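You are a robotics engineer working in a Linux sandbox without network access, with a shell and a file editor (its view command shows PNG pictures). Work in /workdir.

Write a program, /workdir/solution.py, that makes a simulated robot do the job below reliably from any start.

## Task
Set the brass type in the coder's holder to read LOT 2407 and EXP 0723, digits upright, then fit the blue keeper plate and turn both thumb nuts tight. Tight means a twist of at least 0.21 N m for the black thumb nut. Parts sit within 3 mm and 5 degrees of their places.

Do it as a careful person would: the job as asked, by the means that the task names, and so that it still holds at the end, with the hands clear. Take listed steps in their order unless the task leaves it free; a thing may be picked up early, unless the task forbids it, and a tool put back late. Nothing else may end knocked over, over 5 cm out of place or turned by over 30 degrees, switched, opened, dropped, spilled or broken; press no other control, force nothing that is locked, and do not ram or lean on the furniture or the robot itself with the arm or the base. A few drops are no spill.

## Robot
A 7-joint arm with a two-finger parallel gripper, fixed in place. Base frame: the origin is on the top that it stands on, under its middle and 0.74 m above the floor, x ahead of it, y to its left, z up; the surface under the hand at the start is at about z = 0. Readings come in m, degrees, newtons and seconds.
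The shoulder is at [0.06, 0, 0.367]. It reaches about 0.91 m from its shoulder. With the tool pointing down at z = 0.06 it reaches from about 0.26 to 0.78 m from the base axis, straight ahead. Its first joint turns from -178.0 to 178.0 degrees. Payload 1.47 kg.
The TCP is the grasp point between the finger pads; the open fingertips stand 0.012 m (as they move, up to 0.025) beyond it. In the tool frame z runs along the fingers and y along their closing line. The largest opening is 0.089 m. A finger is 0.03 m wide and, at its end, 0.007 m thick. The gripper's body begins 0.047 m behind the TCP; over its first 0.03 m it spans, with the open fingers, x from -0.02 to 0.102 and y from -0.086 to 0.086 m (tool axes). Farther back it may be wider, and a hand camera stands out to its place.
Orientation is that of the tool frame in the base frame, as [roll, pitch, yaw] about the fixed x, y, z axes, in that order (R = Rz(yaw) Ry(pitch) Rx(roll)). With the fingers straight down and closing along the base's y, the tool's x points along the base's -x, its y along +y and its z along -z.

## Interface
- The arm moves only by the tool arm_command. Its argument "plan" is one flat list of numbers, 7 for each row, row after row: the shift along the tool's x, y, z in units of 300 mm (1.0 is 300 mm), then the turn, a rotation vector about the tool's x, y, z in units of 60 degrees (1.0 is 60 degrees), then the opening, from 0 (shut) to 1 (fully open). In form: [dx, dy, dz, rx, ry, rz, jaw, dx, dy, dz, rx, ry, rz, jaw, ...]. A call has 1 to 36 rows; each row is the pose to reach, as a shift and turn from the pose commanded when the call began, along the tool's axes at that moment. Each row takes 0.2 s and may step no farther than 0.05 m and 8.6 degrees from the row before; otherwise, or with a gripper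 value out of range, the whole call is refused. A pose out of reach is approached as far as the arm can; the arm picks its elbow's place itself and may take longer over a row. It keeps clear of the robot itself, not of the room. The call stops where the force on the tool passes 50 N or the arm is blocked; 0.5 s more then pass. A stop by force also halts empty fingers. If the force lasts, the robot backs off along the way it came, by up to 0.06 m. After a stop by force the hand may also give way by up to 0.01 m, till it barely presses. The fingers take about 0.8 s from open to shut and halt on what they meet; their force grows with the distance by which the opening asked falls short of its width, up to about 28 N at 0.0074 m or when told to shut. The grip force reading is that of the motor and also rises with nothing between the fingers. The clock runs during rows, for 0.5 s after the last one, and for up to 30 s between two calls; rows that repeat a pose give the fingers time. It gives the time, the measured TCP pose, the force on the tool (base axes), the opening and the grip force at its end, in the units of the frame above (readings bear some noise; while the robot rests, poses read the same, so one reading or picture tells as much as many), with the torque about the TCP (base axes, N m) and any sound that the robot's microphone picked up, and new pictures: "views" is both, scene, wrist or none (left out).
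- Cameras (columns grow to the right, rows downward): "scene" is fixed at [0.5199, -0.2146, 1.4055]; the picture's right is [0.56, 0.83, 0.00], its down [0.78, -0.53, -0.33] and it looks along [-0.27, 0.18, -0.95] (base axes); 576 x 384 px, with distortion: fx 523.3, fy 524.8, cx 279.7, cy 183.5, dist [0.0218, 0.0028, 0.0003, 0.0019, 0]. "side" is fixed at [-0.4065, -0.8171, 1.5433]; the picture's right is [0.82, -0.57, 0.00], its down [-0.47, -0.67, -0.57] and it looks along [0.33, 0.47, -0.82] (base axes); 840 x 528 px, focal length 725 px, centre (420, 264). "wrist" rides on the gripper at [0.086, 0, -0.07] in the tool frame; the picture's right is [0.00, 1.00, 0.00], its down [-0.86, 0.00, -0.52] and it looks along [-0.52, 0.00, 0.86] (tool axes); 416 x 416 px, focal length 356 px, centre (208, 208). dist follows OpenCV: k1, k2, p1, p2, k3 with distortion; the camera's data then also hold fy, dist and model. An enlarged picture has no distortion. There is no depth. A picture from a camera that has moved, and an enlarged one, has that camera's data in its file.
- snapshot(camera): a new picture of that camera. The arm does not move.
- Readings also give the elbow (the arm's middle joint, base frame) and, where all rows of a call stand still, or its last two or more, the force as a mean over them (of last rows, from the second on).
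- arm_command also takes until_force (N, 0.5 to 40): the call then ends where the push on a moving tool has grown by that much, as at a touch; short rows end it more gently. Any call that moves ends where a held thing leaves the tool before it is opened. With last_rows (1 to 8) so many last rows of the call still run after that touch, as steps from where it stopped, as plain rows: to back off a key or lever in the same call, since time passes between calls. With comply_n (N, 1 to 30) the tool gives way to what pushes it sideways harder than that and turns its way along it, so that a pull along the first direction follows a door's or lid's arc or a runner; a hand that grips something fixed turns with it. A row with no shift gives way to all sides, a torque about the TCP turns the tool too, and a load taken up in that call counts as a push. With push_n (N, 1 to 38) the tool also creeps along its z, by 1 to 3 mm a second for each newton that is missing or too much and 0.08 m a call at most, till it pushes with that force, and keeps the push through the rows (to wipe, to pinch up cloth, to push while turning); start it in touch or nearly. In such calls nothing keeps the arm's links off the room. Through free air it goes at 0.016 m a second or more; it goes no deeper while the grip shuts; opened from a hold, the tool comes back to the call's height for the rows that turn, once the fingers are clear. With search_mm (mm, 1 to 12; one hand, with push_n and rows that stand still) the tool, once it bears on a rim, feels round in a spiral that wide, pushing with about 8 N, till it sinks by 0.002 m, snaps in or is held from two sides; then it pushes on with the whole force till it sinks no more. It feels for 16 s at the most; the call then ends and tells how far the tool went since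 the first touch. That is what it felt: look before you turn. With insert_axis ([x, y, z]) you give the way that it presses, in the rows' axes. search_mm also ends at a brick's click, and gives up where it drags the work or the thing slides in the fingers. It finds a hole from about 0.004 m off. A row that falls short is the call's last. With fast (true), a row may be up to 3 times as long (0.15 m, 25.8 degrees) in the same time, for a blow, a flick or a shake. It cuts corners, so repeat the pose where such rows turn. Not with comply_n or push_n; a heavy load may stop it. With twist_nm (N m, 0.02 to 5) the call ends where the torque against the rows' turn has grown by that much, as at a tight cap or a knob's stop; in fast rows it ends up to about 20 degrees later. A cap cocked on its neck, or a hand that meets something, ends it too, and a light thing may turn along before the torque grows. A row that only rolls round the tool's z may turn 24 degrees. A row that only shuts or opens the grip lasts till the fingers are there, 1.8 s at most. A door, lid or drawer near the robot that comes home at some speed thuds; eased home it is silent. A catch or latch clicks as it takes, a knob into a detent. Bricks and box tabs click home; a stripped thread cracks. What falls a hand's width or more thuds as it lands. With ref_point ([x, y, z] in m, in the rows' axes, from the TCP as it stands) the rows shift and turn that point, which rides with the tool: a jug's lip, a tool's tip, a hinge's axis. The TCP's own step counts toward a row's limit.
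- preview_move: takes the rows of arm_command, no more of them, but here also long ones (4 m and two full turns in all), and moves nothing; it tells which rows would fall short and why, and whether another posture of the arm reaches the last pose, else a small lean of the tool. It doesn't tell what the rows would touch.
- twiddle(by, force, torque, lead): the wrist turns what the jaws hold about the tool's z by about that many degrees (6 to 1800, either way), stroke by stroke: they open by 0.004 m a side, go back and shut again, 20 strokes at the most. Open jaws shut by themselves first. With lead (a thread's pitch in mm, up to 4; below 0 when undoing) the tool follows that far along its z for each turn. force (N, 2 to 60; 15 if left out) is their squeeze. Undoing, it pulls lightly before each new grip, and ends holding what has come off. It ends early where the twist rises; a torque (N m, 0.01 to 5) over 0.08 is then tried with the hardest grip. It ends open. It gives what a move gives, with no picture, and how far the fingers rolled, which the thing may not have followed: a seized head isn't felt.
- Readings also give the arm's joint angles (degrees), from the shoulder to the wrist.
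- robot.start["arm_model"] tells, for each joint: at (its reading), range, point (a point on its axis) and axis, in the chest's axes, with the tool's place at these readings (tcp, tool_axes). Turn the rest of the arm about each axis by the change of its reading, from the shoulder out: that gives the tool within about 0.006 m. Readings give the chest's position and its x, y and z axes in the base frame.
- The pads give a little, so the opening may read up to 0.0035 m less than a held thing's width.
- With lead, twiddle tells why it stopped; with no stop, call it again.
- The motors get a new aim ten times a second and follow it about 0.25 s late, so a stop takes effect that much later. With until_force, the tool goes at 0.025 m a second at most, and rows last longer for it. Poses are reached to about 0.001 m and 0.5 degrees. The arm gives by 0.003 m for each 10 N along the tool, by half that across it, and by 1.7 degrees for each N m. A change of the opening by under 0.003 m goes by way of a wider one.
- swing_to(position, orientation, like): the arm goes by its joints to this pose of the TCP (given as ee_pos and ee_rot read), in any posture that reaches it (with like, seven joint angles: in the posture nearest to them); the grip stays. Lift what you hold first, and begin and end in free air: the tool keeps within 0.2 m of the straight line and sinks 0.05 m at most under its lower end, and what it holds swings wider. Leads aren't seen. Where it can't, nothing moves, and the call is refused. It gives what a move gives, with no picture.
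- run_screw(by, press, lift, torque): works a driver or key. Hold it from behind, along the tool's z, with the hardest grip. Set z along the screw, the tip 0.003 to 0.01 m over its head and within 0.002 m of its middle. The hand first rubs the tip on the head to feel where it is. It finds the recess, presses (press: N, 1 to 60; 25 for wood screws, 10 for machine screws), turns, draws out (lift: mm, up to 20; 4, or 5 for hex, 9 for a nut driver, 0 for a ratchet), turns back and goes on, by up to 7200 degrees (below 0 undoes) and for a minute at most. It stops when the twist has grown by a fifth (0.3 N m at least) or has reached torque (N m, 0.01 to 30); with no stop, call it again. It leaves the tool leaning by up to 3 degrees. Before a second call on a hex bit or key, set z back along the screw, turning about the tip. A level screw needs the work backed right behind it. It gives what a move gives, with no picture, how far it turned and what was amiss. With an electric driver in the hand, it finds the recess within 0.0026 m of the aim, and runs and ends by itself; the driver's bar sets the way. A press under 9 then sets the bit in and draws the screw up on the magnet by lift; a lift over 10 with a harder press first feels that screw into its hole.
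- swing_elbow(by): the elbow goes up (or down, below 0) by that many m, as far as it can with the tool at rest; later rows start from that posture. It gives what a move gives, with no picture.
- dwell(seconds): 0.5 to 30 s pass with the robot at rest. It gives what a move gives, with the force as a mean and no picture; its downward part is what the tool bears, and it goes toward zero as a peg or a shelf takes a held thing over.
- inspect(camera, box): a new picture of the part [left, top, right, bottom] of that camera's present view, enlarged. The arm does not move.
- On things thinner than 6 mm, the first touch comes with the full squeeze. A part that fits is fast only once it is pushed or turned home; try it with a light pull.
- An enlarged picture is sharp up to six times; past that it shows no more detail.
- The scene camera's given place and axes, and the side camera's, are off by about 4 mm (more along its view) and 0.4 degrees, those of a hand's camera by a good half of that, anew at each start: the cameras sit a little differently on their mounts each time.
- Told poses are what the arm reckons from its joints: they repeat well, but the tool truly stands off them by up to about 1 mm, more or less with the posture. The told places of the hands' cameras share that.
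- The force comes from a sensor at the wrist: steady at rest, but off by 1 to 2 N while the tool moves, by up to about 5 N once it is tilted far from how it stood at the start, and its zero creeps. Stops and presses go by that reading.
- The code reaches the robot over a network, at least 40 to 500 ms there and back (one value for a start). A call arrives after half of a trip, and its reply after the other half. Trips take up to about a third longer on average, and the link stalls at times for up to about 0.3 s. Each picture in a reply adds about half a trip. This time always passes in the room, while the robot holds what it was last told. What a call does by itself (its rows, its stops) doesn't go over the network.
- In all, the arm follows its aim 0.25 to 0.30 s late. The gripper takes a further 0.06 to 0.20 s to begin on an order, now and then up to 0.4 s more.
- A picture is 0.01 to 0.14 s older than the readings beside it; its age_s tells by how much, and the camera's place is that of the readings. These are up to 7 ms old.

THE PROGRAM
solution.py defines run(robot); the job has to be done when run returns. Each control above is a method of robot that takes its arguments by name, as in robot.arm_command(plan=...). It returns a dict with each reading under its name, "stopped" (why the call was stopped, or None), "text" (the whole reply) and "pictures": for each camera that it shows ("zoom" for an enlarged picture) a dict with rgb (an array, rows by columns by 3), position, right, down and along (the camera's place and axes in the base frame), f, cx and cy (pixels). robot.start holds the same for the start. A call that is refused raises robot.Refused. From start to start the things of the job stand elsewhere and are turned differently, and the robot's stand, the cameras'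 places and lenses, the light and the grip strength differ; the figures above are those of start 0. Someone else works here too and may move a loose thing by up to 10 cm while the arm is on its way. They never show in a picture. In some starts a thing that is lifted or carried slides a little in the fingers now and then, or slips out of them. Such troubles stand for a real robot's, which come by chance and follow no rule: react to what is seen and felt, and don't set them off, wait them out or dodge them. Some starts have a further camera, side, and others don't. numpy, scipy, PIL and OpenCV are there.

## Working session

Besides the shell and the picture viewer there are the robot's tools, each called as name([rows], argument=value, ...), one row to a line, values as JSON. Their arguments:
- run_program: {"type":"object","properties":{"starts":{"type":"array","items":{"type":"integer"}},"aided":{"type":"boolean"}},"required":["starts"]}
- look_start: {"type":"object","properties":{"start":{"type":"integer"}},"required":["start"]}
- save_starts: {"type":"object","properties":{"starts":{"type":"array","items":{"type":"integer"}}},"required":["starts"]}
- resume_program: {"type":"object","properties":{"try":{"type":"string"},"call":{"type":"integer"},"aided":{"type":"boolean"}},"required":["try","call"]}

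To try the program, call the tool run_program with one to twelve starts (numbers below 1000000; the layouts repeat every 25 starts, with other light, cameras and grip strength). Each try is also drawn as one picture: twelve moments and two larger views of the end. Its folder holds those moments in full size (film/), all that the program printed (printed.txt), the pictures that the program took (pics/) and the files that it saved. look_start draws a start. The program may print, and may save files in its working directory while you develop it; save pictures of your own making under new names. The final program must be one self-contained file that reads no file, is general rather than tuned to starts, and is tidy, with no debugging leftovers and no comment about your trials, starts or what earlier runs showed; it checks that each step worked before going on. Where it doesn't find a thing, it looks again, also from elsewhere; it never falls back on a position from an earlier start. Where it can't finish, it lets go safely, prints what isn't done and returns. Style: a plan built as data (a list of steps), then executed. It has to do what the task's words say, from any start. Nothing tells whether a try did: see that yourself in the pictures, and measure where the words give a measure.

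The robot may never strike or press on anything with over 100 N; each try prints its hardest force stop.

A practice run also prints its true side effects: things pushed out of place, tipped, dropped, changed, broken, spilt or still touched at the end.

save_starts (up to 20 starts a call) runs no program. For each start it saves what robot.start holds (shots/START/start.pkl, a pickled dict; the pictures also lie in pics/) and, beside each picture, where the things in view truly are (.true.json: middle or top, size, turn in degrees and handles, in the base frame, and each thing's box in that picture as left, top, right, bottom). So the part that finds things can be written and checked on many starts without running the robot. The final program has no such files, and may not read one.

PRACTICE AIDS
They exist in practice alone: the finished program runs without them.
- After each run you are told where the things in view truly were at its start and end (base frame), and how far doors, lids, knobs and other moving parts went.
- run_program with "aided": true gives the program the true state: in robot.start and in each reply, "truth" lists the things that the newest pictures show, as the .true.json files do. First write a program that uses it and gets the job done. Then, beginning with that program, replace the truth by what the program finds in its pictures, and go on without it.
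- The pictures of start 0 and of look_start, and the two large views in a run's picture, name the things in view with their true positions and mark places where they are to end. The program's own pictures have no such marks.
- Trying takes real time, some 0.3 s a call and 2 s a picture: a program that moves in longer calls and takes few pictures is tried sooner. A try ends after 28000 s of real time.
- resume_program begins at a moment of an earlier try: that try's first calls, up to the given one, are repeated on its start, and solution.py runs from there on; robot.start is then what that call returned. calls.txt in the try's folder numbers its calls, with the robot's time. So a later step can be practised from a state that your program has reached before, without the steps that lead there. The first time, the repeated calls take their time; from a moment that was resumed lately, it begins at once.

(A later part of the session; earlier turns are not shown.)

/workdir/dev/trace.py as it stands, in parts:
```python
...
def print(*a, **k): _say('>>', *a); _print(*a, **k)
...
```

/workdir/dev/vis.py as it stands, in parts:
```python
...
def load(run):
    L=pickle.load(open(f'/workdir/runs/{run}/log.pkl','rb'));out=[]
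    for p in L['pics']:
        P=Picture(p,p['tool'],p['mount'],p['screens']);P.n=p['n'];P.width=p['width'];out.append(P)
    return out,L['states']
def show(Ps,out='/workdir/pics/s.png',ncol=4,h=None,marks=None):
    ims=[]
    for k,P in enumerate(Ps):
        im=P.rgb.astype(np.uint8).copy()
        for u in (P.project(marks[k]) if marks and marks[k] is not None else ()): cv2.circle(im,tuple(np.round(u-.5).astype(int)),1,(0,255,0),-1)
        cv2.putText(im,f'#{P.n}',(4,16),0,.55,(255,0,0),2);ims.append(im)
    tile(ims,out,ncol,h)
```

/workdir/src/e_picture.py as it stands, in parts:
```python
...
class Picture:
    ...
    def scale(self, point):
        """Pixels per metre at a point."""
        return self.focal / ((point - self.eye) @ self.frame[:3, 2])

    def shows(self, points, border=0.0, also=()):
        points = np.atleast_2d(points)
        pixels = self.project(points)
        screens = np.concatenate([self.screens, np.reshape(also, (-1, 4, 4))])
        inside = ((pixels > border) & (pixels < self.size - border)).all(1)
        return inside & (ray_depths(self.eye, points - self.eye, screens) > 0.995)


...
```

run_program(starts=[0,1,2,3,4,6,7,8,9,10,11,15])

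```text
start 0: the program ran to its end; ended at 926 s after 654 calls; force stops 0; side effects: none; picture: runs/024_start0/film.png
truly, at the start (base frame, m): brass number zero middle [0.384, 0.064, 0.018], turned 18.0 degrees; brass number zero middle [0.428, 0.217, 0.018], turned 39.0 degrees; brass number two middle [0.387, 0.276, 0.018], turned 99.0 degrees; brass number two middle [0.398, 0.136, 0.018], turned 70.0 degrees; brass number three middle [0.298, 0.241, 0.022], turned 91.0 degrees; brass number four middle [0.371, 0.018, 0.018], turned -76.0 degrees; brass number seven middle [0.168, 0.359, 0.018], turned 137.0 degrees; brass number seven middle [0.122, 0.355, 0.018], turned 85.0 degrees; blue keeper plate middle [0.36, -0.331, 0.02], turned -76.0 degrees; black thumb nut middle [0.382, -0.034, 0.01], turned -38.0 degrees; black thumb nut middle [0.106, -0.317, 0.01], turned -41.0 degrees; leaflet middle [0.55, -0.032, 0.133], turned -90.0 degrees
truly, at the end (base frame, m): brass number zero middle [0.299, -0.059, 0.032], turned -90.0 degrees; brass number zero middle [0.499, 0.192, 0.009], turned 143.0 degrees; brass number two middle [0.251, -0.059, 0.032], turned -90.0 degrees; brass number two middle [0.299, -0.023, 0.032], turned -90.0 degrees; brass number three middle [0.251, -0.077, 0.032], turned -90.0 degrees; brass number four middle [0.299, -0.041, 0.032], turned -90.0 degrees; brass number seven middle [0.299, -0.077, 0.032], turned -90.0 degrees; brass number seven middle [0.251, -0.041, 0.032], turned -90.0 degrees; blue keeper plate middle [0.36, -0.331, 0.02], turned -76.0 degrees; black thumb nut middle [0.382, -0.034, 0.01], turned -38.0 degrees; black thumb nut middle [0.106, -0.317, 0.01], turned -41.0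 degrees; brass number one middle [0.316, 0.198, 0.022], turned -84.0 degrees; blue type tray middle [0.263, 0.221, 0.007], turned -88.0 degrees; brass number five middle [0.266, 0.151, 0.022], turned -93.0 degrees; leaflet middle [0.55, -0.033, 0.133], turned -90.0 degrees; brass number eight middle [0.212, 0.196, 0.022], turned -90.0 degrees
Setback (set the 0 in place 3 of LOT): the type is not in the fingers
Setback (set the 0 in place 3 of LOT): the type is not in the fingers
Setback (set the 0 in place 3 of LOT): the type is not in the fingers
Setback (set the 0 in place 3 of LOT): the type is out of the hand's reach
Setback (set the 0 in place 1 of EXP): the type is out of the hand's reach
Setback (set the 0 in place 1 of EXP): the type is out of the hand's reach
Setback (set the 0 in place 1 of EXP): the type is out of the hand's reach
Setback (set the 0 in place 1 of EXP): the type is out of the hand's reach
Setback (set the 0 in place 1 of EXP): the type is out of the hand's reach
Setback (set the 0 in place 1 of EXP): the type is out of the hand's reach
Setback (set the 0 in place 1 of EXP): the type is out of the hand's reach
Setback (set the 0 in place 1 of EXP): the type is out of the hand's reach
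Setback (complete the text and read it over): the type is out of the hand's reach
Setback (complete the text and read it over): the type is out of the hand's reach
Setback (complete the text and read it over): the type is out of the hand's reach
Setback (complete the text and read it over): the type is out of the hand's reach
Setback (complete the text and read it over): the type is out of the hand's reach
Setback (complete the text and read it over): the type is out of the hand's reach
Setback (complete the text and read it over): the type is out of the hand's reach
Setback (complete the text and read it over): the type is out of the hand's reach
Not done: complete the text and read it over; fit the keeper plate; tighten the left thumb nut; tighten the right thumb nut; take the hand clear
end; real 1120 cpu 169 pics 261

start 1: the program ran to its end; ended at 694 s after 491 calls; force stops 0; side effects: none; picture: runs/024_start1/film.png
truly, at the start (base frame, m): brass number zero middle [0.255, 0.053, 0.018], turned -46.0 degrees; brass number zero middle [0.619, -0.072, 0.018], turned 99.0 degrees; brass number two middle [0.461, 0.146, 0.018], turned 95.0 degrees; brass number two middle [0.438, 0.244, 0.018], turned 111.0 degrees; brass number three middle [0.255, -0.055, 0.018], turned -81.0 degrees; brass number four middle [0.479, -0.029, 0.022], turned -135.0 degrees; brass number seven middle [0.351, 0.096, 0.022], turned 131.0 degrees; brass number seven middle [0.447, -0.259, 0.018], turned 63.0 degrees; blue keeper plate middle [0.765, -0.407, 0.02], turned 138.0 degrees; black thumb nut middle [0.621, -0.476, 0.01], turned -163.0 degrees; black thumb nut middle [0.551, -0.487, 0.01], turned -12.0 degrees; brass number five middle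 [0.434, -0.038, 0.022], turned -50.0 degrees; brass number one middle [0.438, 0.031, 0.022], turned -41.0 degrees; brass number six middle [0.397, -0.075, 0.022], turned -45.0 degrees; brass number eight middle [0.365, -0.042, 0.022], turned -47.0 degrees; blue type tray middle [0.385, 0.011, 0.007], turned -45.0 degrees
truly, at the end (base frame, m): brass number zero middle [0.547, -0.192, 0.032], turned -45.0 degrees; brass number zero middle [0.607, -0.184, 0.032], turned -45.0 degrees; brass number two middle [0.598, 0.21, 0.01], turned -169.0 degrees; brass number two middle [0.581, -0.158, 0.032], turned -46.0 degrees; brass number three middle [0.586, -0.231, 0.032], turned -45.0 degrees; brass number four middle [0.594, -0.171, 0.032], turned -44.0 degrees; brass number seven middle [0.56, -0.205, 0.032], turned -45.0 degrees; brass number seven middle [0.62, -0.197, 0.032], turned -45.0 degrees; blue keeper plate middle [0.765, -0.407, 0.02], turned 138.0 degrees; black thumb nut middle [0.621, -0.476, 0.01], turned -163.0 degrees; black thumb nut middle [0.551, -0.487, 0.01], turned -12.0 degrees; brass number one middle [0.438, 0.031, 0.022], turned -41.0 degrees; blue type tray middle [0.385, 0.011, 0.007], turned -45.0 degrees; leaflet middle [0.751, 0.031, 0.133], turned -48.0 degrees; brass number five middle [0.434, -0.038, 0.022], turned -50.0 degrees; brass number eight middle [0.365, -0.042, 0.022], turned -47.0 degrees
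Setback (set the 2 in place 1 of LOT): the type is not in the fingers
Setback (set the 2 in place 1 of LOT): the type is not in the fingers
Setback (set the 4 in place 2 of LOT): the type is not in the fingers
Setback (set the 2 in place 3 of EXP): the type is out of the hand's reach
Setback (set the 2 in place 3 of EXP): the type is out of the hand's reach
Setback (set the 2 in place 3 of EXP): the type is out of the hand's reach
Setback (set the 2 in place 3 of EXP): the type is out of the hand's reach
Setback (set the 2 in place 3 of EXP): the type is out of the hand's reach
Setback (set the 2 in place 3 of EXP): the type is out of the hand's reach
Setback (set the 2 in place 3 of EXP): the type is out of the hand's reach
Setback (set the 2 in place 3 of EXP): the type is out of the hand's reach
Setback (complete the text and read it over): the type is out of the hand's reach
Setback (complete the text and read it over): the type is out of the hand's reach
Setback (complete the text and read it over): the type is out of the hand's reach
Setback (complete the text and read it over): the type is out of the hand's reach
Setback (complete the text and read it over): the type is out of the hand's reach
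Setback (complete the text and read it over): the type is out of the hand's reach
Setback (complete the text and read it over): the type is out of the hand's reach
Setback (complete the text and read it over): the type is out of the hand's reach
Not done: complete the text and read it over; fit the keeper plate; tighten the left thumb nut; tighten the right thumb nut; take the hand clear
end; real 873 cpu 109 pics 199

start 2: the program ran to its end; ended at 1838 s after 976 calls; force stops 0; side effects: none; picture: runs/024_start2/film.png
truly, at the start (base frame, m): brass number zero middle [0.668, -0.354, 0.018], turned -23.0 degrees; brass number zero middle [0.606, -0.332, 0.018], turned 95.0 degrees; brass number two middle [0.364, -0.178, 0.018], turned 89.0 degrees; brass number two middle [0.741, -0.35, 0.018], turned 127.0 degrees; brass number three middle [0.522, -0.209, 0.022], turned -163.0 degrees; brass number four middle [0.246, -0.431, 0.018], turned 38.0 degrees; brass number seven middle [0.801, -0.157, 0.018], turned 78.0 degrees; brass number seven middle [0.358, -0.399, 0.018], turned 139.0 degrees; blue keeper plate middle [0.009, -0.258, 0.02], turned -141.0 degrees; black thumb nut middle [0.202, -0.135, 0.01], turned -33.0 degrees; black thumb nut middle [0.25, -0.371, 0.01], turned 22.0 degrees; leaflet middle [0.293, -0.561, 0.133], turned -179.0 degrees
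truly, at the end (base frame, m): brass number zero middle [0.377, -0.251, 0.032], turned -180.0 degrees; brass number zero middle [0.341, -0.299, 0.032], turned 180.0 degrees; brass number two middle [0.377, -0.299, 0.032], turned -180.0 degrees; brass number two middle [0.341, -0.251, 0.032], turned -180.0 degrees; brass number three middle [0.323, -0.251, 0.032], turned -180.0 degrees; brass number four middle [0.359, -0.299, 0.032], turned -180.0 degrees; brass number seven middle [0.359, -0.251, 0.032], turned -180.0 degrees; brass number seven middle [0.323, -0.299, 0.032], turned 180.0 degrees; blue keeper plate middle [0.35, -0.275, 0.05], turned 0.0 degrees; black thumb nut middle [0.278, -0.275, 0.047], turned 151.0 degrees; black thumb nut middle [0.422, -0.275, 0.047], turned -36.0 degrees; leaflet middle [0.293, -0.561, 0.133], turned -179.0 degrees; brass number five middle [0.53, -0.174, 0.022], turned -173.0 degrees; brass number six middle [0.52, -0.123, 0.022], turned -168.0 degrees; brass number one middle [0.586, -0.215, 0.022], turned -164.0 degrees; brass number eight middle [0.565, -0.113, 0.022], turned -170.0 degrees
Setback (set the 0 in place 3 of LOT): the type is not in the fingers
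Setback (set the 0 in place 3 of LOT): the type is not in the fingers
Setback (set the 0 in place 1 of EXP): the held thing slipped out of the fingers
Setback (set the 7 in place 2 of EXP): the type is not in the fingers
Setback (set the 7 in place 2 of EXP): the held thing slipped out of the fingers
Setback (tighten the right thumb nut): the nut is not in the fingers
Setback (tighten the right thumb nut): the nut is not in the fingers
Done: the holder reads LOT 2407 and EXP 0723, the plate is on and both nuts are tight.
end; real 1650 cpu 103 pics 218

start 3: the program ran to its end; ended at 998 s after 604 calls; force stops 0; side effects: none; picture: runs/024_start3/film.png
truly, at the start (base frame, m): brass number zero middle [0.42, -0.168, 0.018], turned 158.0 degrees; brass number zero middle [0.111, 0.238, 0.018], turned 113.0 degrees; brass number two middle [0.418, 0.177, 0.018], turned 12.0 degrees; brass number two middle [0.169, 0.023, 0.018], turned -108.0 degrees; brass number three middle [0.356, 0.204, 0.022], turned -54.0 degrees; brass number four middle [0.31, 0.301, 0.018], turned 144.0 degrees; brass number seven middle [0.424, -0.019, 0.018], turned 178.0 degrees; brass number seven middle [0.156, -0.044, 0.018], turned -33.0 degrees; blue keeper plate middle [0.483, -0.453, 0.02], turned -173.0 degrees; black thumb nut middle [0.18, -0.445, 0.01], turned 30.0 degrees; black thumb nut middle [0.116, -0.298, 0.01], turned -149.0 degrees; leaflet middle [0.562, -0.134, 0.133], turned -88.0 degrees
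truly, at the end (base frame, m): brass number zero middle [0.299, -0.159, 0.032], turned -90.0 degrees; brass number zero middle [0.251, -0.123, 0.032], turned -90.0 degrees; brass number two middle [0.299, -0.123, 0.032], turned -90.0 degrees; brass number two middle [0.251, -0.159, 0.032], turned -90.0 degrees; brass number three middle [0.251, -0.177, 0.032], turned -91.0 degrees; brass number four middle [0.299, -0.141, 0.032], turned -89.0 degrees; brass number seven middle [0.299, -0.177, 0.032], turned -90.0 degrees; brass number seven middle [0.156, -0.044, 0.018], turned -33.0 degrees; blue keeper plate middle [0.483, -0.453, 0.02], turned -173.0 degrees; black thumb nut middle [0.18, -0.445, 0.01], turned 30.0 degrees; black thumb nut middle [0.116, -0.298, 0.01], turned -149.0 degrees; brass number six middle [0.267, 0.081, 0.022], turned -87.0 degrees; brass number five middle [0.319, 0.083, 0.022], turned -92.0 degrees; brass number eight middle [0.265, 0.127, 0.022], turned -89.0 degrees; brass number one middle [0.368, 0.132, 0.022], turned -83.0 degrees; blue type tray middle [0.315, 0.152, 0.007], turned -87.0 degrees
Setback (set the 4 in place 2 of LOT): the type is not in the fingers
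Setback (set the 7 in place 4 of LOT): the type is not in the fingers
Setback (set the 7 in place 2 of EXP): the type is out of the hand's reach
Setback (set the 7 in place 2 of EXP): the type is out of the hand's reach
Setback (set the 7 in place 2 of EXP): the type is out of the hand's reach
Setback (set the 7 in place 2 of EXP): the type is out of the hand's reach
Setback (set the 7 in place 2 of EXP): the type is out of the hand's reach
Setback (set the 7 in place 2 of EXP): the type is out of the hand's reach
Setback (set the 7 in place 2 of EXP): the type is out of the hand's reach
Setback (set the 7 in place 2 of EXP): the type is out of the hand's reach
Setback (set the 2 in place 3 of EXP): the type is not in the fingers
Setback (complete the text and read it over): the type is out of the hand's reach
Setback (complete the text and read it over): the type is out of the hand's reach
Setback (complete the text and read it over): the type is out of the hand's reach
Setback (complete the text and read it over): the type is out of the hand's reach
Setback (complete the text and read it over): the type is out of the hand's reach
Setback (complete the text and read it over): the type is out of the hand's reach
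Setback (complete the text and read it over): the type is out of the hand's reach
Setback (complete the text and read it over): the type is out of the hand's reach
Not done: complete the text and read it over; fit the keeper plate; tighten the left thumb nut; tighten the right thumb nut; take the hand clear
end; real 1078 cpu 157 pics 215

start 4: the program ran to its end; ended at 1384 s after 788 calls; force stops 0; side effects: none; picture: runs/024_start4/film.png
truly, at the start (base frame, m): brass number zero middle [0.421, 0.022, 0.018], turned 21.0 degrees; brass number zero middle [0.235, 0.231, 0.022], turned -93.0 degrees; brass number two middle [0.123, 0.312, 0.018], turned -16.0 degrees; brass number two middle [0.336, 0.138, 0.022], turned -98.0 degrees; brass number three middle [0.31, 0.424, 0.018], turned 10.0 degrees; brass number four middle [0.377, 0.027, 0.018], turned -46.0 degrees; brass number seven middle [0.394, 0.412, 0.018], turned 30.0 degrees; brass number seven middle [0.408, 0.14, 0.018], turned 41.0 degrees; blue keeper plate middle [0.222, -0.412, 0.02], turned 29.0 degrees; black thumb nut middle [0.097, -0.287, 0.01], turned 29.0 degrees; black thumb nut middle [0.381, -0.159, 0.01], turned -20.0 degrees; leaflet middle [0.547, 0.085, 0.133], turned -90.0 degrees; brass number one middle [0.335, 0.194, 0.022], turned -84.0 degrees; brass number five middle [0.284, 0.146, 0.022], turned -93.0 degrees; brass number six middle [0.232, 0.145, 0.022], turned -88.0 degrees; blue type tray middle [0.282, 0.215, 0.007], turned -88.0 degrees
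truly, at the end (base frame, m): brass number zero middle [0.299, -0.059, 0.032], turned -90.0 degrees; brass number zero middle [0.251, -0.023, 0.032], turned -90.0 degrees; brass number two middle [0.251, -0.059, 0.032], turned -90.0 degrees; brass number two middle [0.299, -0.023, 0.032], turned -90.0 degrees; brass number three middle [0.251, -0.077, 0.032], turned -90.0 degrees; brass number four middle [0.299, -0.041, 0.032], turned -90.0 degrees; brass number seven middle [0.251, -0.041, 0.032], turned -90.0 degrees; brass number seven middle [0.299, -0.077, 0.032], turned -90.0 degrees; blue keeper plate middle [0.275, -0.05, 0.05], turned 90.0 degrees; black thumb nut middle [0.275, -0.122, 0.047], turned 3.0 degrees; black thumb nut middle [0.275, 0.022, 0.047], turned -128.0 degrees; brass number five middle [0.284, 0.146, 0.022], turned -93.0 degrees; brass number six middle [0.232, 0.145, 0.022], turned -88.0 degrees; leaflet middle [0.547, 0.085, 0.133], turned -90.0 degrees; brass number eight middle [0.231, 0.191, 0.022], turned -90.0 degrees; brass number one middle [0.335, 0.194, 0.022], turned -84.0 degrees
Setback (set the 4 in place 2 of LOT): the type is not in the fingers
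Setback (fit the keeper plate): the plate is not in the fingers
Setback (fit the keeper plate): the plate is not in the fingers
Setback (tighten the right thumb nut): the nut is not in the fingers
Setback (tighten the right thumb nut): the nut is not in the fingers
Done: the holder reads LOT 2407 and EXP 0723, the plate is on and both nuts are tight.
end; real 1433 cpu 86 pics 158

start 6: the program ran to its end; ended at 1410 s after 1199 calls; force stops 0; side effects: none; picture: runs/024_start6/film.png
truly, at the start (base frame, m): brass number zero middle [0.224, 0.713, 0.018], turned 22.0 degrees; brass number zero middle [0.405, 0.6, 0.018], turned -117.0 degrees; brass number two middle [0.378, 0.201, 0.018], turned 69.0 degrees; brass number two middle [0.092, 0.582, 0.018], turned -92.0 degrees; brass number three middle [0.135, 0.316, 0.018], turned 60.0 degrees; brass number four middle [0.368, 0.266, 0.018], turned 157.0 degrees; brass number seven middle [0.422, 0.307, 0.018], turned -92.0 degrees; brass number seven middle [0.417, 0.381, 0.018], turned 29.0 degrees; blue keeper plate middle [0.312, -0.082, 0.02], turned 152.0 degrees; black thumb nut middle [0.35, 0.073, 0.01], turned 60.0 degrees; black thumb nut middle [0.214, 0.032, 0.01], turned 69.0 degrees; brass number six middle [0.228, 0.466, 0.022], turned -90.0 degrees; brass number five middle [0.28, 0.466, 0.022], turned -95.0 degrees; brass number eight middle [0.228, 0.512, 0.022], turned -92.0 degrees; brass number one middle [0.332, 0.512, 0.022], turned -86.0 degrees; blue type tray middle [0.28, 0.535, 0.007], turned -90.0 degrees
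truly, at the end (base frame, m): brass number zero middle [0.299, 0.241, 0.032], turned -90.0 degrees; brass number zero middle [0.536, 0.838, 0.007], turned -134.0 degrees; brass number two middle [0.251, 0.241, 0.032], turned -90.0 degrees; brass number two middle [0.299, 0.277, 0.032], turned -90.0 degrees; brass number three middle [0.251, 0.223, 0.032], turned -90.0 degrees; brass number four middle [0.299, 0.259, 0.032], turned -90.0 degrees; brass number seven middle [0.299, 0.223, 0.032], turned -90.0 degrees; brass number seven middle [0.251, 0.259, 0.032], turned -90.0 degrees; blue keeper plate middle [0.312, -0.082, 0.02], turned 152.0 degrees; black thumb nut middle [0.35, 0.073, 0.01], turned 60.0 degrees; black thumb nut middle [0.214, 0.032, 0.01], turned 69.0 degrees
Setback (set the 2 in place 1 of LOT): the type is not in the fingers
Setback (set the 0 in place 3 of LOT): the type is not in the fingers
Setback (set the 0 in place 1 of EXP): the held thing slipped out of the fingers
Setback (set the 0 in place 1 of EXP): no loose type 0 was found
Setback (set the 0 in place 1 of EXP): no loose type 0 was found
Setback (set the 0 in place 1 of EXP): no loose type 0 was found
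Setback (set the 0 in place 1 of EXP): no loose type 0 was found
Setback (set the 0 in place 1 of EXP): no loose type 0 was found
Setback (set the 0 in place 1 of EXP): no loose type 0 was found
Setback (set the 0 in place 1 of EXP): no loose type 0 was found
Setback (set the 7 in place 2 of EXP): the type is not in the fingers
Setback (set the 7 in place 2 of EXP): the held thing slipped out of the fingers
Setback (complete the text and read it over): no loose type 0 was found
Setback (complete the text and read it over): no loose type 0 was found
Setback (complete the text and read it over): no loose type 0 was found
Setback (complete the text and read it over): no loose type 0 was found
Setback (complete the text and read it over): no loose type 0 was found
Setback (complete the text and read it over): no loose type 0 was found
Setback (complete the text and read it over): no loose type 0 was found
Setback (complete the text and read it over): no loose type 0 was found
Not done: complete the text and read it over; fit the keeper plate; tighten the left thumb nut; tighten the right thumb nut; take the hand clear
end; real 1639 cpu 218 pics 537

start 7: the program ran to its end; ended at 1472 s after 887 calls; force stops 0; side effects: none; picture: runs/024_start7/film.png
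truly, at the start (base frame, m): brass number zero middle [0.77, 0.102, 0.018], turned -107.0 degrees; brass number zero middle [0.685, 0.186, 0.018], turned 16.0 degrees; brass number two middle [0.683, 0.133, 0.018], turned -61.0 degrees; brass number two middle [0.826, 0.147, 0.018], turned 144.0 degrees; brass number three middle [0.612, 0.281, 0.022], turned -24.0 degrees; brass number four middle [0.52, -0.061, 0.018], turned 112.0 degrees; brass number seven middle [0.617, 0.379, 0.022], turned -93.0 degrees; brass number seven middle [0.758, 0.371, 0.018], turned -93.0 degrees; blue keeper plate middle [0.186, -0.297, 0.02], turned -68.0 degrees; black thumb nut middle [0.218, -0.025, 0.01], turned 124.0 degrees; black thumb nut middle [0.358, 0.101, 0.01], turned -50.0 degrees; leaflet middle [0.631, -0.146, 0.133], turned -138.0 degrees
truly, at the end (base frame, m): brass number zero middle [0.444, 0.089, 0.032], turned -135.0 degrees; brass number zero middle [0.452, 0.03, 0.032], turned -135.0 degrees; brass number two middle [0.478, 0.055, 0.032], turned -135.0 degrees; brass number two middle [0.419, 0.063, 0.032], turned -135.0 degrees; brass number three middle [0.406, 0.051, 0.032], turned -135.0 degrees; brass number four middle [0.465, 0.042, 0.032], turned -135.0 degrees; brass number seven middle [0.44, 0.017, 0.032], turned -135.0 degrees; brass number seven middle [0.431, 0.076, 0.032], turned -135.0 degrees; blue keeper plate middle [0.441, 0.053, 0.05], turned 45.0 degrees; black thumb nut middle [0.493, 0.104, 0.047], turned -107.0 degrees; black thumb nut middle [0.391, 0.002, 0.047], turned -106.0 degrees; leaflet middle [0.631, -0.146, 0.133], turned -138.0 degrees; brass number five middle [0.529, 0.246, 0.022], turned -137.0 degrees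; brass number six middle [0.49, 0.281, 0.022], turned -132.0 degrees; brass number one middle [0.598, 0.245, 0.022], turned -128.0 degrees; brass number eight middle [0.522, 0.315, 0.022], turned -134.0 degrees
Setback (set the 0 in place 3 of LOT): the type is not in the fingers
Setback (set the 0 in place 3 of LOT): the type is not in the fingers
Setback (set the 0 in place 3 of LOT): the type is not in the fingers
Setback (fit the keeper plate): the plate is not in the fingers
Setback (tighten the left thumb nut): the nut is not in the fingers
Setback (tighten the left thumb nut): the nut is not in the fingers
Setback (tighten the right thumb nut): the nut is out of the hand's reach
Done: the holder reads LOT 2407 and EXP 0723, the plate is on and both nuts are tight.
end; real 1471 cpu 87 pics 200

start 8: the program ran to its end; ended at 1220 s after 888 calls; force stops 0; side effects: none; picture: runs/024_start8/film.png
truly, at the start (base frame, m): brass number zero middle [0.214, 0.279, 0.018], turned 104.0 degrees; brass number zero middle [0.196, -0.061, 0.018], turned 110.0 degrees; brass number two middle [0.38, -0.172, 0.018], turned -128.0 degrees; brass number two middle [0.405, 0.192, 0.018], turned 119.0 degrees; brass number three middle [0.306, 0.001, 0.018], turned 101.0 degrees; brass number four middle [0.215, 0.185, 0.022], turned -56.0 degrees; brass number seven middle [0.486, 0.179, 0.018], turned -131.0 degrees; brass number seven middle [0.404, -0.075, 0.018], turned -20.0 degrees; blue keeper plate middle [0.298, -0.497, 0.02], turned 112.0 degrees; black thumb nut middle [0.368, -0.283, 0.01], turned 146.0 degrees; black thumb nut middle [0.167, -0.471, 0.01], turned 23.0 degrees
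truly, at the end (base frame, m): brass number zero middle [0.251, -0.123, 0.032], turned -90.0 degrees; brass number zero middle [0.299, -0.159, 0.032], turned -91.0 degrees; brass number two middle [0.299, -0.123, 0.032], turned -90.0 degrees; brass number two middle [0.251, -0.159, 0.032], turned -90.0 degrees; brass number three middle [0.251, -0.177, 0.032], turned -90.0 degrees; brass number four middle [0.299, -0.141, 0.032], turned -90.0 degrees; brass number seven middle [0.251, -0.141, 0.032], turned -90.0 degrees; brass number seven middle [0.299, -0.177, 0.032], turned -90.0 degrees; blue keeper plate middle [0.276, -0.151, 0.05], turned -90.0 degrees; black thumb nut middle [0.442, -0.303, 0.018], turned 22.0 degrees; black thumb nut middle [0.275, -0.078, 0.047], turned -74.0 degrees
Setback (fit the keeper plate): the plate is not in the fingers
Setback (tighten the left thumb nut): the nut is not in the fingers
Setback (tighten the left thumb nut): the nut is not in the fingers
Setback (tighten the right thumb nut): no loose nut  was found
Setback (tighten the right thumb nut): no loose nut  was found
Setback (tighten the right thumb nut): no loose nut  was found
Setback (tighten the right thumb nut): no loose nut  was found
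Setback (tighten the right thumb nut): no loose nut  was found
Setback (tighten the right thumb nut): no loose nut  was found
Setback (tighten the right thumb nut): no loose nut  was found
Setback (tighten the right thumb nut): no loose nut  was found
Not done: tighten the right thumb nut; take the hand clear
end; real 1317 cpu 89 pics 307

start 9: the program ran to its end; ended at 1442 s after 954 calls; force stops 1, the hardest at 50 N; side effects: none; picture: runs/024_start9/film.png
truly, at the start (base frame, m): brass number zero middle [0.647, 0.172, 0.022], turned -65.0 degrees; brass number zero middle [0.563, -0.017, 0.018], turned -121.0 degrees; brass number two middle [0.658, 0.448, 0.018], turned -125.0 degrees; brass number two middle [0.603, 0.177, 0.022], turned 84.0 degrees; brass number three middle [0.477, 0.236, 0.018], turned -94.0 degrees; brass number four middle [0.852, 0.255, 0.018], turned 36.0 degrees; brass number seven middle [0.648, 0.093, 0.018], turned -153.0 degrees; brass number seven middle [0.574, 0.053, 0.018], turned 151.0 degrees; blue keeper plate middle [0.326, -0.274, 0.02], turned 16.0 degrees; black thumb nut middle [0.172, -0.007, 0.01], turned -106.0 degrees; black thumb nut middle [0.257, -0.123, 0.01], turned -60.0 degrees; leaflet middle [0.658, -0.123, 0.133], turned -138.0 degrees
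truly, at the end (base frame, m): brass number zero middle [0.444, 0.089, 0.032], turned -135.0 degrees; brass number zero middle [0.453, 0.029, 0.032], turned -135.0 degrees; brass number two middle [0.419, 0.064, 0.032], turned -135.0 degrees; brass number two middle [0.478, 0.055, 0.032], turned -135.0 degrees; brass number three middle [0.406, 0.051, 0.032], turned -135.0 degrees; brass number four middle [0.465, 0.042, 0.032], turned -135.0 degrees; brass number seven middle [0.431, 0.076, 0.032], turned -135.0 degrees; brass number seven middle [0.44, 0.017, 0.032], turned -135.0 degrees; blue keeper plate middle [0.443, 0.053, 0.05], turned -135.0 degrees; black thumb nut middle [0.391, 0.002, 0.047], turned -136.0 degrees; black thumb nut middle [0.493, 0.104, 0.047], turned -154.0 degrees; leaflet middle [0.658, -0.123, 0.133], turned -138.0 degrees; brass number five middle [0.592, 0.22, 0.022], turned -140.0 degrees; brass number six middle [0.556, 0.257, 0.022], turned -135.0 degrees; brass number one middle [0.662, 0.216, 0.022], turned -131.0 degrees; brass number eight middle [0.588, 0.29, 0.022], turned -137.0 degrees
Setback (set the 4 in place 2 of LOT): the type is not in the fingers
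Setback (set the 4 in place 2 of LOT): the type is not in the fingers
Setback (set the 7 in place 2 of EXP): the type is not in the fingers
Setback (set the 7 in place 2 of EXP): the type is not in the fingers
Setback (set the 7 in place 2 of EXP): the type is not in the fingers
Done: the holder reads LOT 2407 and EXP 0723, the plate is on and both nuts are tight.
end; real 1511 cpu 93 pics 210

start 10: the program ran to its end; ended at 1518 s after 783 calls; force stops 0; side effects: none; picture: runs/024_start10/film.png
truly, at the start (base frame, m): brass number zero middle [0.258, 0.275, 0.018], turned 155.0 degrees; brass number zero middle [0.49, 0.042, 0.018], turned 161.0 degrees; brass number two middle [0.378, 0.187, 0.018], turned -75.0 degrees; brass number two middle [0.03, 0.273, 0.018], turned -163.0 degrees; brass number three middle [0.462, 0.109, 0.018], turned -140.0 degrees; brass number four middle [0.245, 0.37, 0.018], turned -55.0 degrees; brass number seven middle [0.326, 0.248, 0.018], turned 157.0 degrees; brass number seven middle [0.304, 0.353, 0.018], turned 158.0 degrees; blue keeper plate middle [0.675, -0.13, 0.02], turned -175.0 degrees; black thumb nut middle [0.324, -0.166, 0.01], turned -148.0 degrees; black thumb nut middle [0.469, -0.312, 0.01], turned -153.0 degrees; leaflet middle [0.553, 0.22, 0.133], turned -43.0 degrees; brass number five middle [0.239, 0.154, 0.022], turned -44.0 degrees; brass number six middle [0.206, 0.114, 0.022], turned -39.0 degrees; brass number one middle [0.237, 0.223, 0.022], turned -35.0 degrees; brass number eight middle [0.171, 0.143, 0.022], turned -41.0 degrees
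truly, at the end (base frame, m): brass number zero middle [0.335, 0.02, 0.032], turned -45.0 degrees; brass number zero middle [0.395, 0.028, 0.032], turned -45.0 degrees; brass number two middle [0.369, 0.054, 0.032], turned -45.0 degrees; brass number two middle [0.361, -0.006, 0.032], turned -45.0 degrees; brass number three middle [0.373, -0.018, 0.032], turned -45.0 degrees; brass number four middle [0.382, 0.041, 0.032], turned -45.0 degrees; brass number seven middle [0.407, 0.015, 0.032], turned -45.0 degrees; brass number seven middle [0.348, 0.007, 0.032], turned -45.0 degrees; blue keeper plate middle [0.371, 0.017, 0.05], turned 135.0 degrees; black thumb nut middle [0.32, 0.069, 0.047], turned 25.0 degrees; black thumb nut middle [0.422, -0.033, 0.047], turned -114.0 degrees; leaflet middle [0.553, 0.22, 0.133], turned -43.0 degrees; brass number six middle [0.206, 0.114, 0.022], turned -39.0 degrees; brass number five middle [0.239, 0.154, 0.022], turned -44.0 degrees; brass number eight middle [0.171, 0.143, 0.022], turned -41.0 degrees; brass number one middle [0.237, 0.223, 0.022], turned -35.0 degrees
Setback (set the 3 in place 4 of EXP): the type is not in the fingers
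Setback (tighten the right thumb nut): the nut is not in the fingers
Setback (tighten the right thumb nut): the nut is not in the fingers
Done: the holder reads LOT 2407 and EXP 0723, the plate is on and both nuts are tight.
end; real 1458 cpu 79 pics 167

start 11: the program ran to its end; ended at 1385 s after 861 calls; force stops 0; side effects: none; picture: runs/024_start11/film.png
truly, at the start (base frame, m): brass number zero middle [0.163, 0.358, 0.018], turned 87.0 degrees; brass number zero middle [0.418, 0.149, 0.018], turned -86.0 degrees; brass number two middle [0.404, 0.029, 0.018], turned 40.0 degrees; brass number two middle [0.169, 0.086, 0.018], turned -146.0 degrees; brass number three middle [0.402, 0.067, 0.018], turned -3.0 degrees; brass number four middle [0.398, 0.284, 0.018], turned 49.0 degrees; brass number seven middle [0.443, 0.346, 0.018], turned 126.0 degrees; brass number seven middle [0.407, 0.223, 0.018], turned 100.0 degrees; blue keeper plate middle [0.428, -0.332, 0.02], turned 117.0 degrees; black thumb nut middle [0.282, -0.242, 0.01], turned 90.0 degrees; black thumb nut middle [0.117, -0.348, 0.01], turned -1.0 degrees; leaflet middle [0.553, 0.027, 0.133], turned -93.0 degrees
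truly, at the end (base frame, m): brass number zero middle [0.251, -0.023, 0.032], turned -90.0 degrees; brass number zero middle [0.299, -0.059, 0.032], turned -90.0 degrees; brass number two middle [0.299, -0.023, 0.032], turned -90.0 degrees; brass number two middle [0.251, -0.059, 0.032], turned -90.0 degrees; brass number three middle [0.251, -0.077, 0.032], turned -91.0 degrees; brass number four middle [0.299, -0.041, 0.032], turned -90.0 degrees; brass number seven middle [0.251, -0.041, 0.032], turned -90.0 degrees; brass number seven middle [0.299, -0.077, 0.032], turned -90.0 degrees; blue keeper plate middle [0.275, -0.051, 0.05], turned 90.0 degrees; black thumb nut middle [0.275, -0.122, 0.047], turned 124.0 degrees; black thumb nut middle [0.275, 0.022, 0.047], turned -31.0 degrees; leaflet middle [0.553, 0.027, 0.133], turned -93.0 degrees; brass number five middle [0.28, 0.166, 0.022], turned -95.0 degrees; brass number six middle [0.228, 0.166, 0.022], turned -90.0 degrees; brass number eight middle [0.228, 0.212, 0.022], turned -92.0 degrees; brass number one middle [0.332, 0.212, 0.022], turned -86.0 degrees
Setback (set the 4 in place 2 of LOT): the type is not in the fingers
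Setback (set the 4 in place 2 of LOT): the type is not in the fingers
Setback (tighten the left thumb nut): the nut is not in the fingers
Setback (tighten the right thumb nut): the nut is not in the fingers
Done: the holder reads LOT 2407 and EXP 0723, the plate is on and both nuts are tight.
end; real 1505 cpu 106 pics 176

start 15: the program ran to its end; ended at 1460 s after 945 calls; force stops 0; side effects: none; picture: runs/024_start15/film.png
truly, at the start (base frame, m): brass number zero middle [0.147, 0.46, 0.018], turned 117.0 degrees; brass number zero middle [0.486, 0.346, 0.018], turned -173.0 degrees; brass number two middle [0.53, 0.343, 0.018], turned 123.0 degrees; brass number two middle [0.353, 0.298, 0.018], turned 28.0 degrees; brass number three middle [0.44, 0.34, 0.018], turned 98.0 degrees; brass number four middle [0.032, 0.251, 0.018], turned 76.0 degrees; brass number seven middle [0.301, 0.254, 0.018], turned -83.0 degrees; brass number seven middle [0.299, 0.111, 0.022], turned 21.0 degrees; blue keeper plate middle [0.792, 0.301, 0.02], turned 117.0 degrees; black thumb nut middle [0.668, 0.315, 0.01], turned -158.0 degrees; black thumb nut middle [0.722, 0.104, 0.01], turned 97.0 degrees; brass number one middle [0.273, 0.151, 0.022], turned 22.0 degrees; brass number five middle [0.333, 0.115, 0.022], turned 13.0 degrees; blue type tray middle [0.267, 0.094, 0.007], turned 18.0 degrees; brass number eight middle [0.305, 0.052, 0.022], turned 17.0 degrees; brass number six middle [0.349, 0.066, 0.022], turned 18.0 degrees
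truly, at the end (base frame, m): brass number zero middle [0.473, 0.201, 0.032], turned 0.0 degrees; brass number zero middle [0.509, 0.249, 0.032], turned 0.0 degrees; brass number two middle [0.509, 0.201, 0.032], turned 1.0 degrees; brass number two middle [0.473, 0.249, 0.032], turned 0.0 degrees; brass number three middle [0.527, 0.201, 0.032], turned 0.0 degrees; brass number four middle [0.491, 0.249, 0.032], turned 0.0 degrees; brass number seven middle [0.527, 0.249, 0.032], turned 0.0 degrees; brass number seven middle [0.491, 0.201, 0.032], turned 0.0 degrees; blue keeper plate middle [0.5, 0.225, 0.05], turned 180.0 degrees; black thumb nut middle [0.428, 0.225, 0.047], turned -153.0 degrees; black thumb nut middle [0.572, 0.225, 0.047], turned -106.0 degrees; leaflet middle [0.484, 0.502, 0.133], turned 1.0 degrees; brass number five middle [0.333, 0.115, 0.022], turned 13.0 degrees; brass number six middle [0.349, 0.066, 0.022], turned 18.0 degrees; brass number one middle [0.273, 0.151, 0.022], turned 22.0 degrees; brass number eight middle [0.305, 0.052, 0.022], turned 17.0 degrees
Setback (set the 2 in place 1 of LOT): the type is not in the fingers
Setback (set the 2 in place 1 of LOT): the type is not in the fingers
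Setback (set the 2 in place 1 of LOT): the type is not in the fingers
Setback (set the 2 in place 3 of EXP): the type is not in the fingers
Setback (fit the keeper plate): there is no clear way for the arm
Setback (tighten the left thumb nut): the nut is not in the fingers
Setback (tighten the left thumb nut): the nut is not in the fingers
Setback (tighten the left thumb nut): the nut is not in the fingers
Done: the holder reads LOT 2407 and EXP 0723, the plate is on and both nuts are tight.
end; real 1535 cpu 130 pics 221
```

```bash
cd /workdir
for n in 0 1 6 8; do echo "--- $n"; grep -n "DROPPED\|RAISED\|study\|GONE" runs/024_start$n/trace.txt | head -9 | cut -c1-200; done; echo; grep -n "things\|took\|bring" runs/024_start3/trace.txt | head -8 | cut -c1-330; grep -n "CALL" runs/024_start9/trace.txt | cut -c1-300
```

```text
--- 0
24:156s #120 DROPPED type 0 [391.5  66.5 126.3]
26:179s #133 study type [361.3  72.6  18. ] [('t', None, array([361.1,  72.1,   7. ]), [1.0, 0.0, 0.0])] pic 52
31:200s #146 DROPPED type 0 [430.  219.9 129.5]
33:214s #158 study type [491.6 198.   18. ] [('t', None, array([497.7, 191.5,   7. ]), [-1.0, 0.0, 0.0])] pic 61
43:299s #217 DROPPED type 0 [ 379.5 -155.9  125.3]
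45:320s #229 study type [ 336.3 -137.1   23.8] [('t', None, array([ 335.9, -137.4,   12.8]), [-1.0, 0.0, 0.0])] pic 80
51:370s #264 study type [ 381.2 -149.1   18. ] [('t', None, array([ 382.2, -149.1,    7. ]), [1.0, 0.0, 0.0])] pic 96
73:476s #340 study nut [381.8 -33.7  18. ] [('n', None, array([381.7, -33.7,   7.6]), [0.0, -0.0, 1.0])] pic 115
76:488s #349 study type [496.8 191.2  18. ] [('t', None, array([492.1, 199.8,  19. ]), [0.0, 0.0, -1.0])] pic 120
--- 1
8:90s #78 DROPPED type 2 [461.7 154.5 125.9]
10:99s #86 study type [598.2 208.8  18. ] [('t', None, array([596. , 209.7,   9.8]), [0.0, 0.99, -0.1])] pic 38
14:114s #98 DROPPED type 2 [435.9 250.6 125.7]
16:137s #111 study type [526.4 285.7  18. ] [('t', None, array([526.4, 285.6,   9.8]), [0.0, -0.99, -0.1])] pic 46
31:230s #167 DROPPED type 4 [472.4 -33.9 129.8]
78:426s #314 study type [598.2 209.6  18. ] [('t', None, array([598.3, 210.3,   9.8]), [0.0, 0.99, -0.1])] pic 103
82:442s #324 study type [597.4 209.5  18. ] [('t', None, array([597.1, 209.2,   9.8]), [0.0, 0.99, -0.1])] pic 109
86:460s #335 study type [598.2 208.   18. ] [('t', None, array([598.4, 210.1,   9.8]), [0.0, 0.99, -0.1])] pic 115
90:477s #345 study type [598.4 209.6  18. ] [('t', None, array([597.6, 210.3,   9.8]), [0.0, 0.99, -0.1])] pic 121
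--- 6
11:78s #71 DROPPED type 2 [380.9 207.5 125.5]
13:98s #85 study type [349.7 252.6  24.2] [('t', '4', array([368.2, 269. ,  17. ]), [0.0, 0.0, 1.0]), ('t', None, array([348.9, 251.1,   9.8]), [0.0, 0.99, -0.1])] pic 42
32:179s #139 DROPPED type 0 [402.5 592.9 123. ]
34:197s #152 study type [393.4 572.2  18. ] [('t', None, array([394.1, 572. ,   7. ]), [-1.0, 0.0, 0.0])] pic 62
56:314s #233 RAISED swing_to was refused: it found no way there; nothing moved swing_to [ 23.  11.  10. 149. 106.  10.  47.] [391.6 184.7 104.2] y-120.0 l154.2 [ 21.  -7.  14. 117.  86.  14. -31.] [56
57:332s #243 confirm type None GONE
58:343s #252 study nut [331.2 294.2  48.5] [] pic 86
59:345s #254 study nut [352.4  78.3  18. ] [('n', None, array([349. ,  73.1,   8. ]), [-0.0, 0.0, 1.0])] pic 87
60:359s #261 study type [440.1 -59.7  18. ] [('t', None, array([440.1, -61.7,  19. ]), [0.0, 0.0, -1.0])] pic 90
--- 8
3:74s #60 study type [493.9 183.6  18. ] [('t', '7', array([485.7, 179.8,  17. ]), [0.0, 0.0, 1.0])] pic 33
8:93s #73 RAISED swing_to was refused: it found no way there; nothing moved swing_to [-43.   8.  37. 159. 157. -25.  -5.] [194.8 -61.3 109.5] y-159.6 l170.1 [-54.   6.  15. 156.  87.   2. -76.] [ 286.
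85:403s #297 DROPPED plate None [ 299.5 -496.1  126.8]
87:406s #302 study nut [107.3 126.8  18. ] [] pic 95
88:412s #304 study nut [ 249.5 -247.5   23.5] [] pic 96
89:417s #307 study nut [257.6 -35.9  47.5] [] pic 97
90:422s #309 study nut [ 301.7 -245.8   23.8] [] pic 98
100:468s #340 DROPPED nut None [ 367.5 -283.   112.4]
105:496s #359 DROPPED nut None [ 166.8 -470.4  113.2]

8:136s #83 things h [ 275 -150]; w [ 819 -152]; l [ 589 -134]; t [316 152]; p [ 482 -453]; t0 [ 421 -168]; t7 [423 -19]; t2 [418 176]; t1 [368 131]; t5 [318  83]; t2 [169  22]; t3 [356 205]; t8 [265 126]; t6 [268  80]; t7 [157 -45]; t0 [111 238]; n [ 180 -446]; t4 [310 301]; n [ 116 -298] pics 44
9:136s #83 == bring out hemmed-in type
12:158s #95 took type 2 True (160, 'aside', 'awk', np.int64(0)) w 0.014 q5 -146
18:183s #114 took type 0 False (160, 'aside', 'awk', np.int64(0)) w 0.0275 q5 -14
21:205s #123 took type 0 True (150, 'aside', 'awk', np.int64(0)) w 0.014 q5 -15
26:235s #141 took type 2 True (180, '', 'awk', np.int64(0)) w 0.014 q5 0
35:269s #164 took type 4 True (180, '', 'awk', np.int64(0)) w 0.014 q5 0
41:323s #194 took type None True (140, 'aside', 'awk', np.int64(0)) w 0.014 q5 -105
68:482s #362 CALL arm_command search stopped in row 2: it sank and bears again, or is held from t [] F [0.3, -0.7, 1.7] [0.07, 0.14, 0.02] w 0.014 None [438.8  83.3  60.2] y-135.1 l179.4 [ 13  21   0 145   2  13 146]
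119:790s #579 CALL arm_command search stopped in row 2: it sank and bears again, or is held from t [] F [0.2, -0.6, 1.9] [0.05, 0.18, 0.04] w 0.014 None [411.6  56.5  60.9] y45.3 l170.7 [ 17  19   0 151  64   4 -91]
127:828s #599 CALL arm_command search stopped in row 2: it sank and bears again, or is held from t [] F [0.3, -1.0, 1.0] [0.05, 0.19, 0.03] w 0.014 None [400.8  45.9  59.7] y-135.4 l179.6 [ 13  17  -4 154   5   9 140]
182:1189s #821 CALL arm_command  stopped in row 3: the force on the tool passed its limit at  [] F [2.2, 1.2, 0.3] [0.06, 0.17, -0.2] w 0.0296 None [391.7   2.8  78.8] y24.8 l179.4 [-10  11   8 156 -10  13 -16]
```

```bash
cd /workdir; sed -n '56,75p' runs/024_start6/trace.txt | cut -c1-260; echo; grep -n -A14 "DROPPED nut" runs/024_start8/trace.txt | cut -c1-220 | head -24; echo; sed -n '176,186p' runs/024_start9/trace.txt | cut -c1-200; grep -n "" runs/024_start9/calls.txt | sed -n '819,823p' | cut -c1-400
```

```text
314s #233 RAISED swing_to was refused: it found no way there; nothing moved swing_to [ 23.  11.  10. 149. 106.  10.  47.] [391.6 184.7 104.2] y-120.0 l154.2 [ 21.  -7.  14. 117.  86.  14. -31.] [563.7 338.8 527.3]
332s #243 confirm type None GONE
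343s #252 study nut [331.2 294.2  48.5] [] pic 86
345s #254 study nut [352.4  78.3  18. ] [('n', None, array([349. ,  73.1,   8. ]), [-0.0, 0.0, 1.0])] pic 87
359s #261 study type [440.1 -59.7  18. ] [('t', None, array([440.1, -61.7,  19. ]), [0.0, 0.0, -1.0])] pic 90
359s #261 review [444.1 -67.6  18. ] [('p', None, 0), ('t', None, 180)]
368s #265 confirm type None None [0. 0. 0.] r[-0.  0. -6.]
376s #270 took type None True (30, 'aside', 'awk', np.int64(0)) w 0.0205 q5 -20
377s #272 RAISED swing_to was refused: it found no way there; nothing moved swing_to [-30.  19. -34. 110. -41.  82. -40.] [ 116.  -463.4  314.4] y-17.4 l123.9 [ -25.   48.   -0.   97.   30.   90. -161.] [457.7 -49.8  99.3]
387s #280 confirm type None None [0.  0.4 0.2] r[ 0.  0. -0.]
395s #285 confirm type None None [-0.   1.  -1.7] r[ 0.  0. -0.]
402s #290 took type None True (120, 'aside', 'awk', np.int64(0)) w 0.0141 q5 -80
412s #298 confirm type None 2 [ 2.   0.6 -0. ] r[  -0.    -0.  -179.6]
427s #307 confirm type None None [ 0. -0.  0.] r[-0.  0. -0.]
435s #314 took type None True (90, 'aside', 'awk', np.int64(0)) w 0.0201 q5 20
435s #315 RAISED swing_to was refused: it found no way there; nothing moved swing_to [ 72.  59. -19.  67.  20.  56. 162.] [399.3 585.   98.9] y-111.9 l179.9 [ 76.  42. -24.  50.   0.  30.  75.] [452.  721.7 585.8]
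439s #317 RAISED the held thing slipped out of the fingers swing_to [ 74.  42. -20.  49.  -3.  31.  76.] [451.9 722.2 585.8] y-24.4 l118.0 [ 76.  42. -24.  50.   0.  30.  75.] [452.  721.7 585.8]
439s #317 >> Setback (set the 0 in place 1 of EXP): the held thing slipped out of the fingers
442s #322 study type [536.1 837.9  18. ] [('t?', None, array([536.1, 837.9,  18. ]), [0.0, 0.0, 1.0])] pic 103
442s #322 review [461.9 737.6  18. ] [('t?', None, 0)]

100:468s #340 DROPPED nut None [ 367.5 -283.   112.4]
101-468s #340 >> Setback (tighten the left thumb nut): the nut is not in the fingers
102-472s #345 review [ 375.2 -283.7   18. ] []
103-481s #349 confirm nut None None [ 0.4 -0.1 -0.2] r[0. 0. 0.]
104-491s #356 took nut None True (180, '', 'awk', np.int64(0)) w 0.03 q5 4
105:496s #359 DROPPED nut None [ 166.8 -470.4  113.2]
106-496s #359 >> Setback (tighten the left thumb nut): the nut is not in the fingers
107-525s #373 study nut [ 171.4 -415.8   18. ] [('n', None, array([ 171.1, -415.8,   14.4]), [-1.0, 0.0, 0.0])] pic 116
108-525s #373 review [ 157.3 -462.7   18. ] [('n', None, 90)]
109-540s #378 confirm nut None None [0.  0.2 2.1] r[-0.  0.  0.]
110-548s #384 took nut None True (130, 'aside', 'awk', np.int64(0)) w 0.0296 q5 -44
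111-559s #391 confirm nut None GONE
112-566s #398 review [ 170.  -410.5   18. ] [('n', None, 0)]
113-573s #402 confirm nut None None [ 0.4 -0.6 -0.2] r[-0.  0. -0.]
114-585s #412 took nut None True (180, '', 'awk', np.int64(0)) w 0.03 q5 2
115-589s #414 RAISED swing_to was refused: it found no way there; nothing moved swing_to [-82.  21.  42. 146.  67.  -6. -45.] [ 357.  -305.3  104.5] y-69.9 l157.8 [ -93.   25.   88.  153.  133.  -36. -155.] [275.4 -78.1 
116-589s #415 RAISED swing_to was refused: it found no way there; nothing moved swing_to [-82.  21.  42. 146.  67.  -6. -45.] [ 357.  -305.3  104.5] y-69.9 l157.8 [ -88.   23.   65.  149.  100.  -21. -100.] [ 344.  -203.
117-590s #416 swing off by 9 [-85.  22.  54. 147.  84. -13. -72.] [-83.  21.  52. 149.  76. -12. -64.]
118-594s #419   measure nut None [-0.3  0.  -0.8] r[-0.5  0.4 -0. ] pic 126
119-603s #426   pressed [-0.7  0.2  7.3] r[ 0.2 -0.2 -0. ] F [-0.7, -0.2, 0.1] [0.06, -0.12, 0.0] q5 113

1158s #797 RAISED swing_to was refused: it found no way there; nothing moved swing_to [  36.   15.  -53.  149. -140.  -24.  138.] [316.1 -12.8 112.6] y-11.4 l175.6 [  21.   14.  -39.  148. -108.   -7.
1171s #807 confirm nut None None [-0.4  0.7 -0.2] r[ 0. -0.  0.]
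1175s #811 confirm nut None None [-0.5 -0.8 -0. ] r[-0.  0. -0.]
1182s #816 took nut None True (180, '', 'awk', np.int64(0)) w 0.0296 q5 0
1184s #817 swing off by 11 [  0.  -3.   0. 157.   0.  25. -25.] [-11.  -3.  12. 157.   2.  26. -27.]
1184s #818   measure nut None [-0.1  0.4 -0.4] r[ 1.1 -0.2  0. ] pic 207
1189s #821 CALL arm_command  stopped in row 3: the force on the tool passed its limit at  [] F [2.2, 1.2, 0.3] [0.06, 0.17, -0.2] w 0.0296 None [391.7   2.8  78.8] y24.8 l179.4 [-10  11   8 156 -10  1
1189s #821   pressed [0.  1.4 9.6] r[ 0.6  0.2 -0.5] F [2.2, 1.2, 0.3] [0.06, 0.17, -0.2] q5 -10
1193s #822   stroke True [0.08, 0.18, 0.05] [4.6, -1.5, -1.0] [391.5   2.   78.3] [ 14.  12. -12. 156.  11.  13.  87.]
1199s #825   measure nut None [-0.1  1.9 -0.2] r[0.  0.5 0. ] pic 208
1210s #832   stroke True [0.01, 0.27, 0.04] [1.6, -5.1, 4.7] [391.4   1.9  76.4] [ 27.  13. -22. 156.  22.  12.  79.]
819:819 1198.9 s arm_command
820:820 1199.5 s inspect
821:821 1200.3 s arm_command
822:822 1201.3 s swing_to
823:823 1203.3 s arm_command
```

```bash
cd /workdir; python3 -W ignore - <<'EOF'
exec(open('/workdir/dev/vis.py').read())
L=[]
def near(run,pt,k=1,start=0):
    P,S=load(run);c=[(p.scale(np.array(pt)),i) for i,p in enumerate(P) if i>=start and p.focal<500 and p.shows(np.array(pt),40)[0]]
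    c.sort(reverse=True);print(run,[i for _,i in c[:6]]);return [P[i] for _,i in c[:k]]
L+=near('024_start0',(.499,.192,.01),1,60)+near('024_start1',(.598,.21,.01),1,38)+near('024_start8',(.442,-.303,.01),2,108)
show(L,ncol=4)
EOF
```

```text
024_start0 [118, 116, 151, 149, 200, 198]
024_start1 [50, 48, 42, 41, 132, 130]
024_start8 [184, 274, 229, 140, 205, 249]
```

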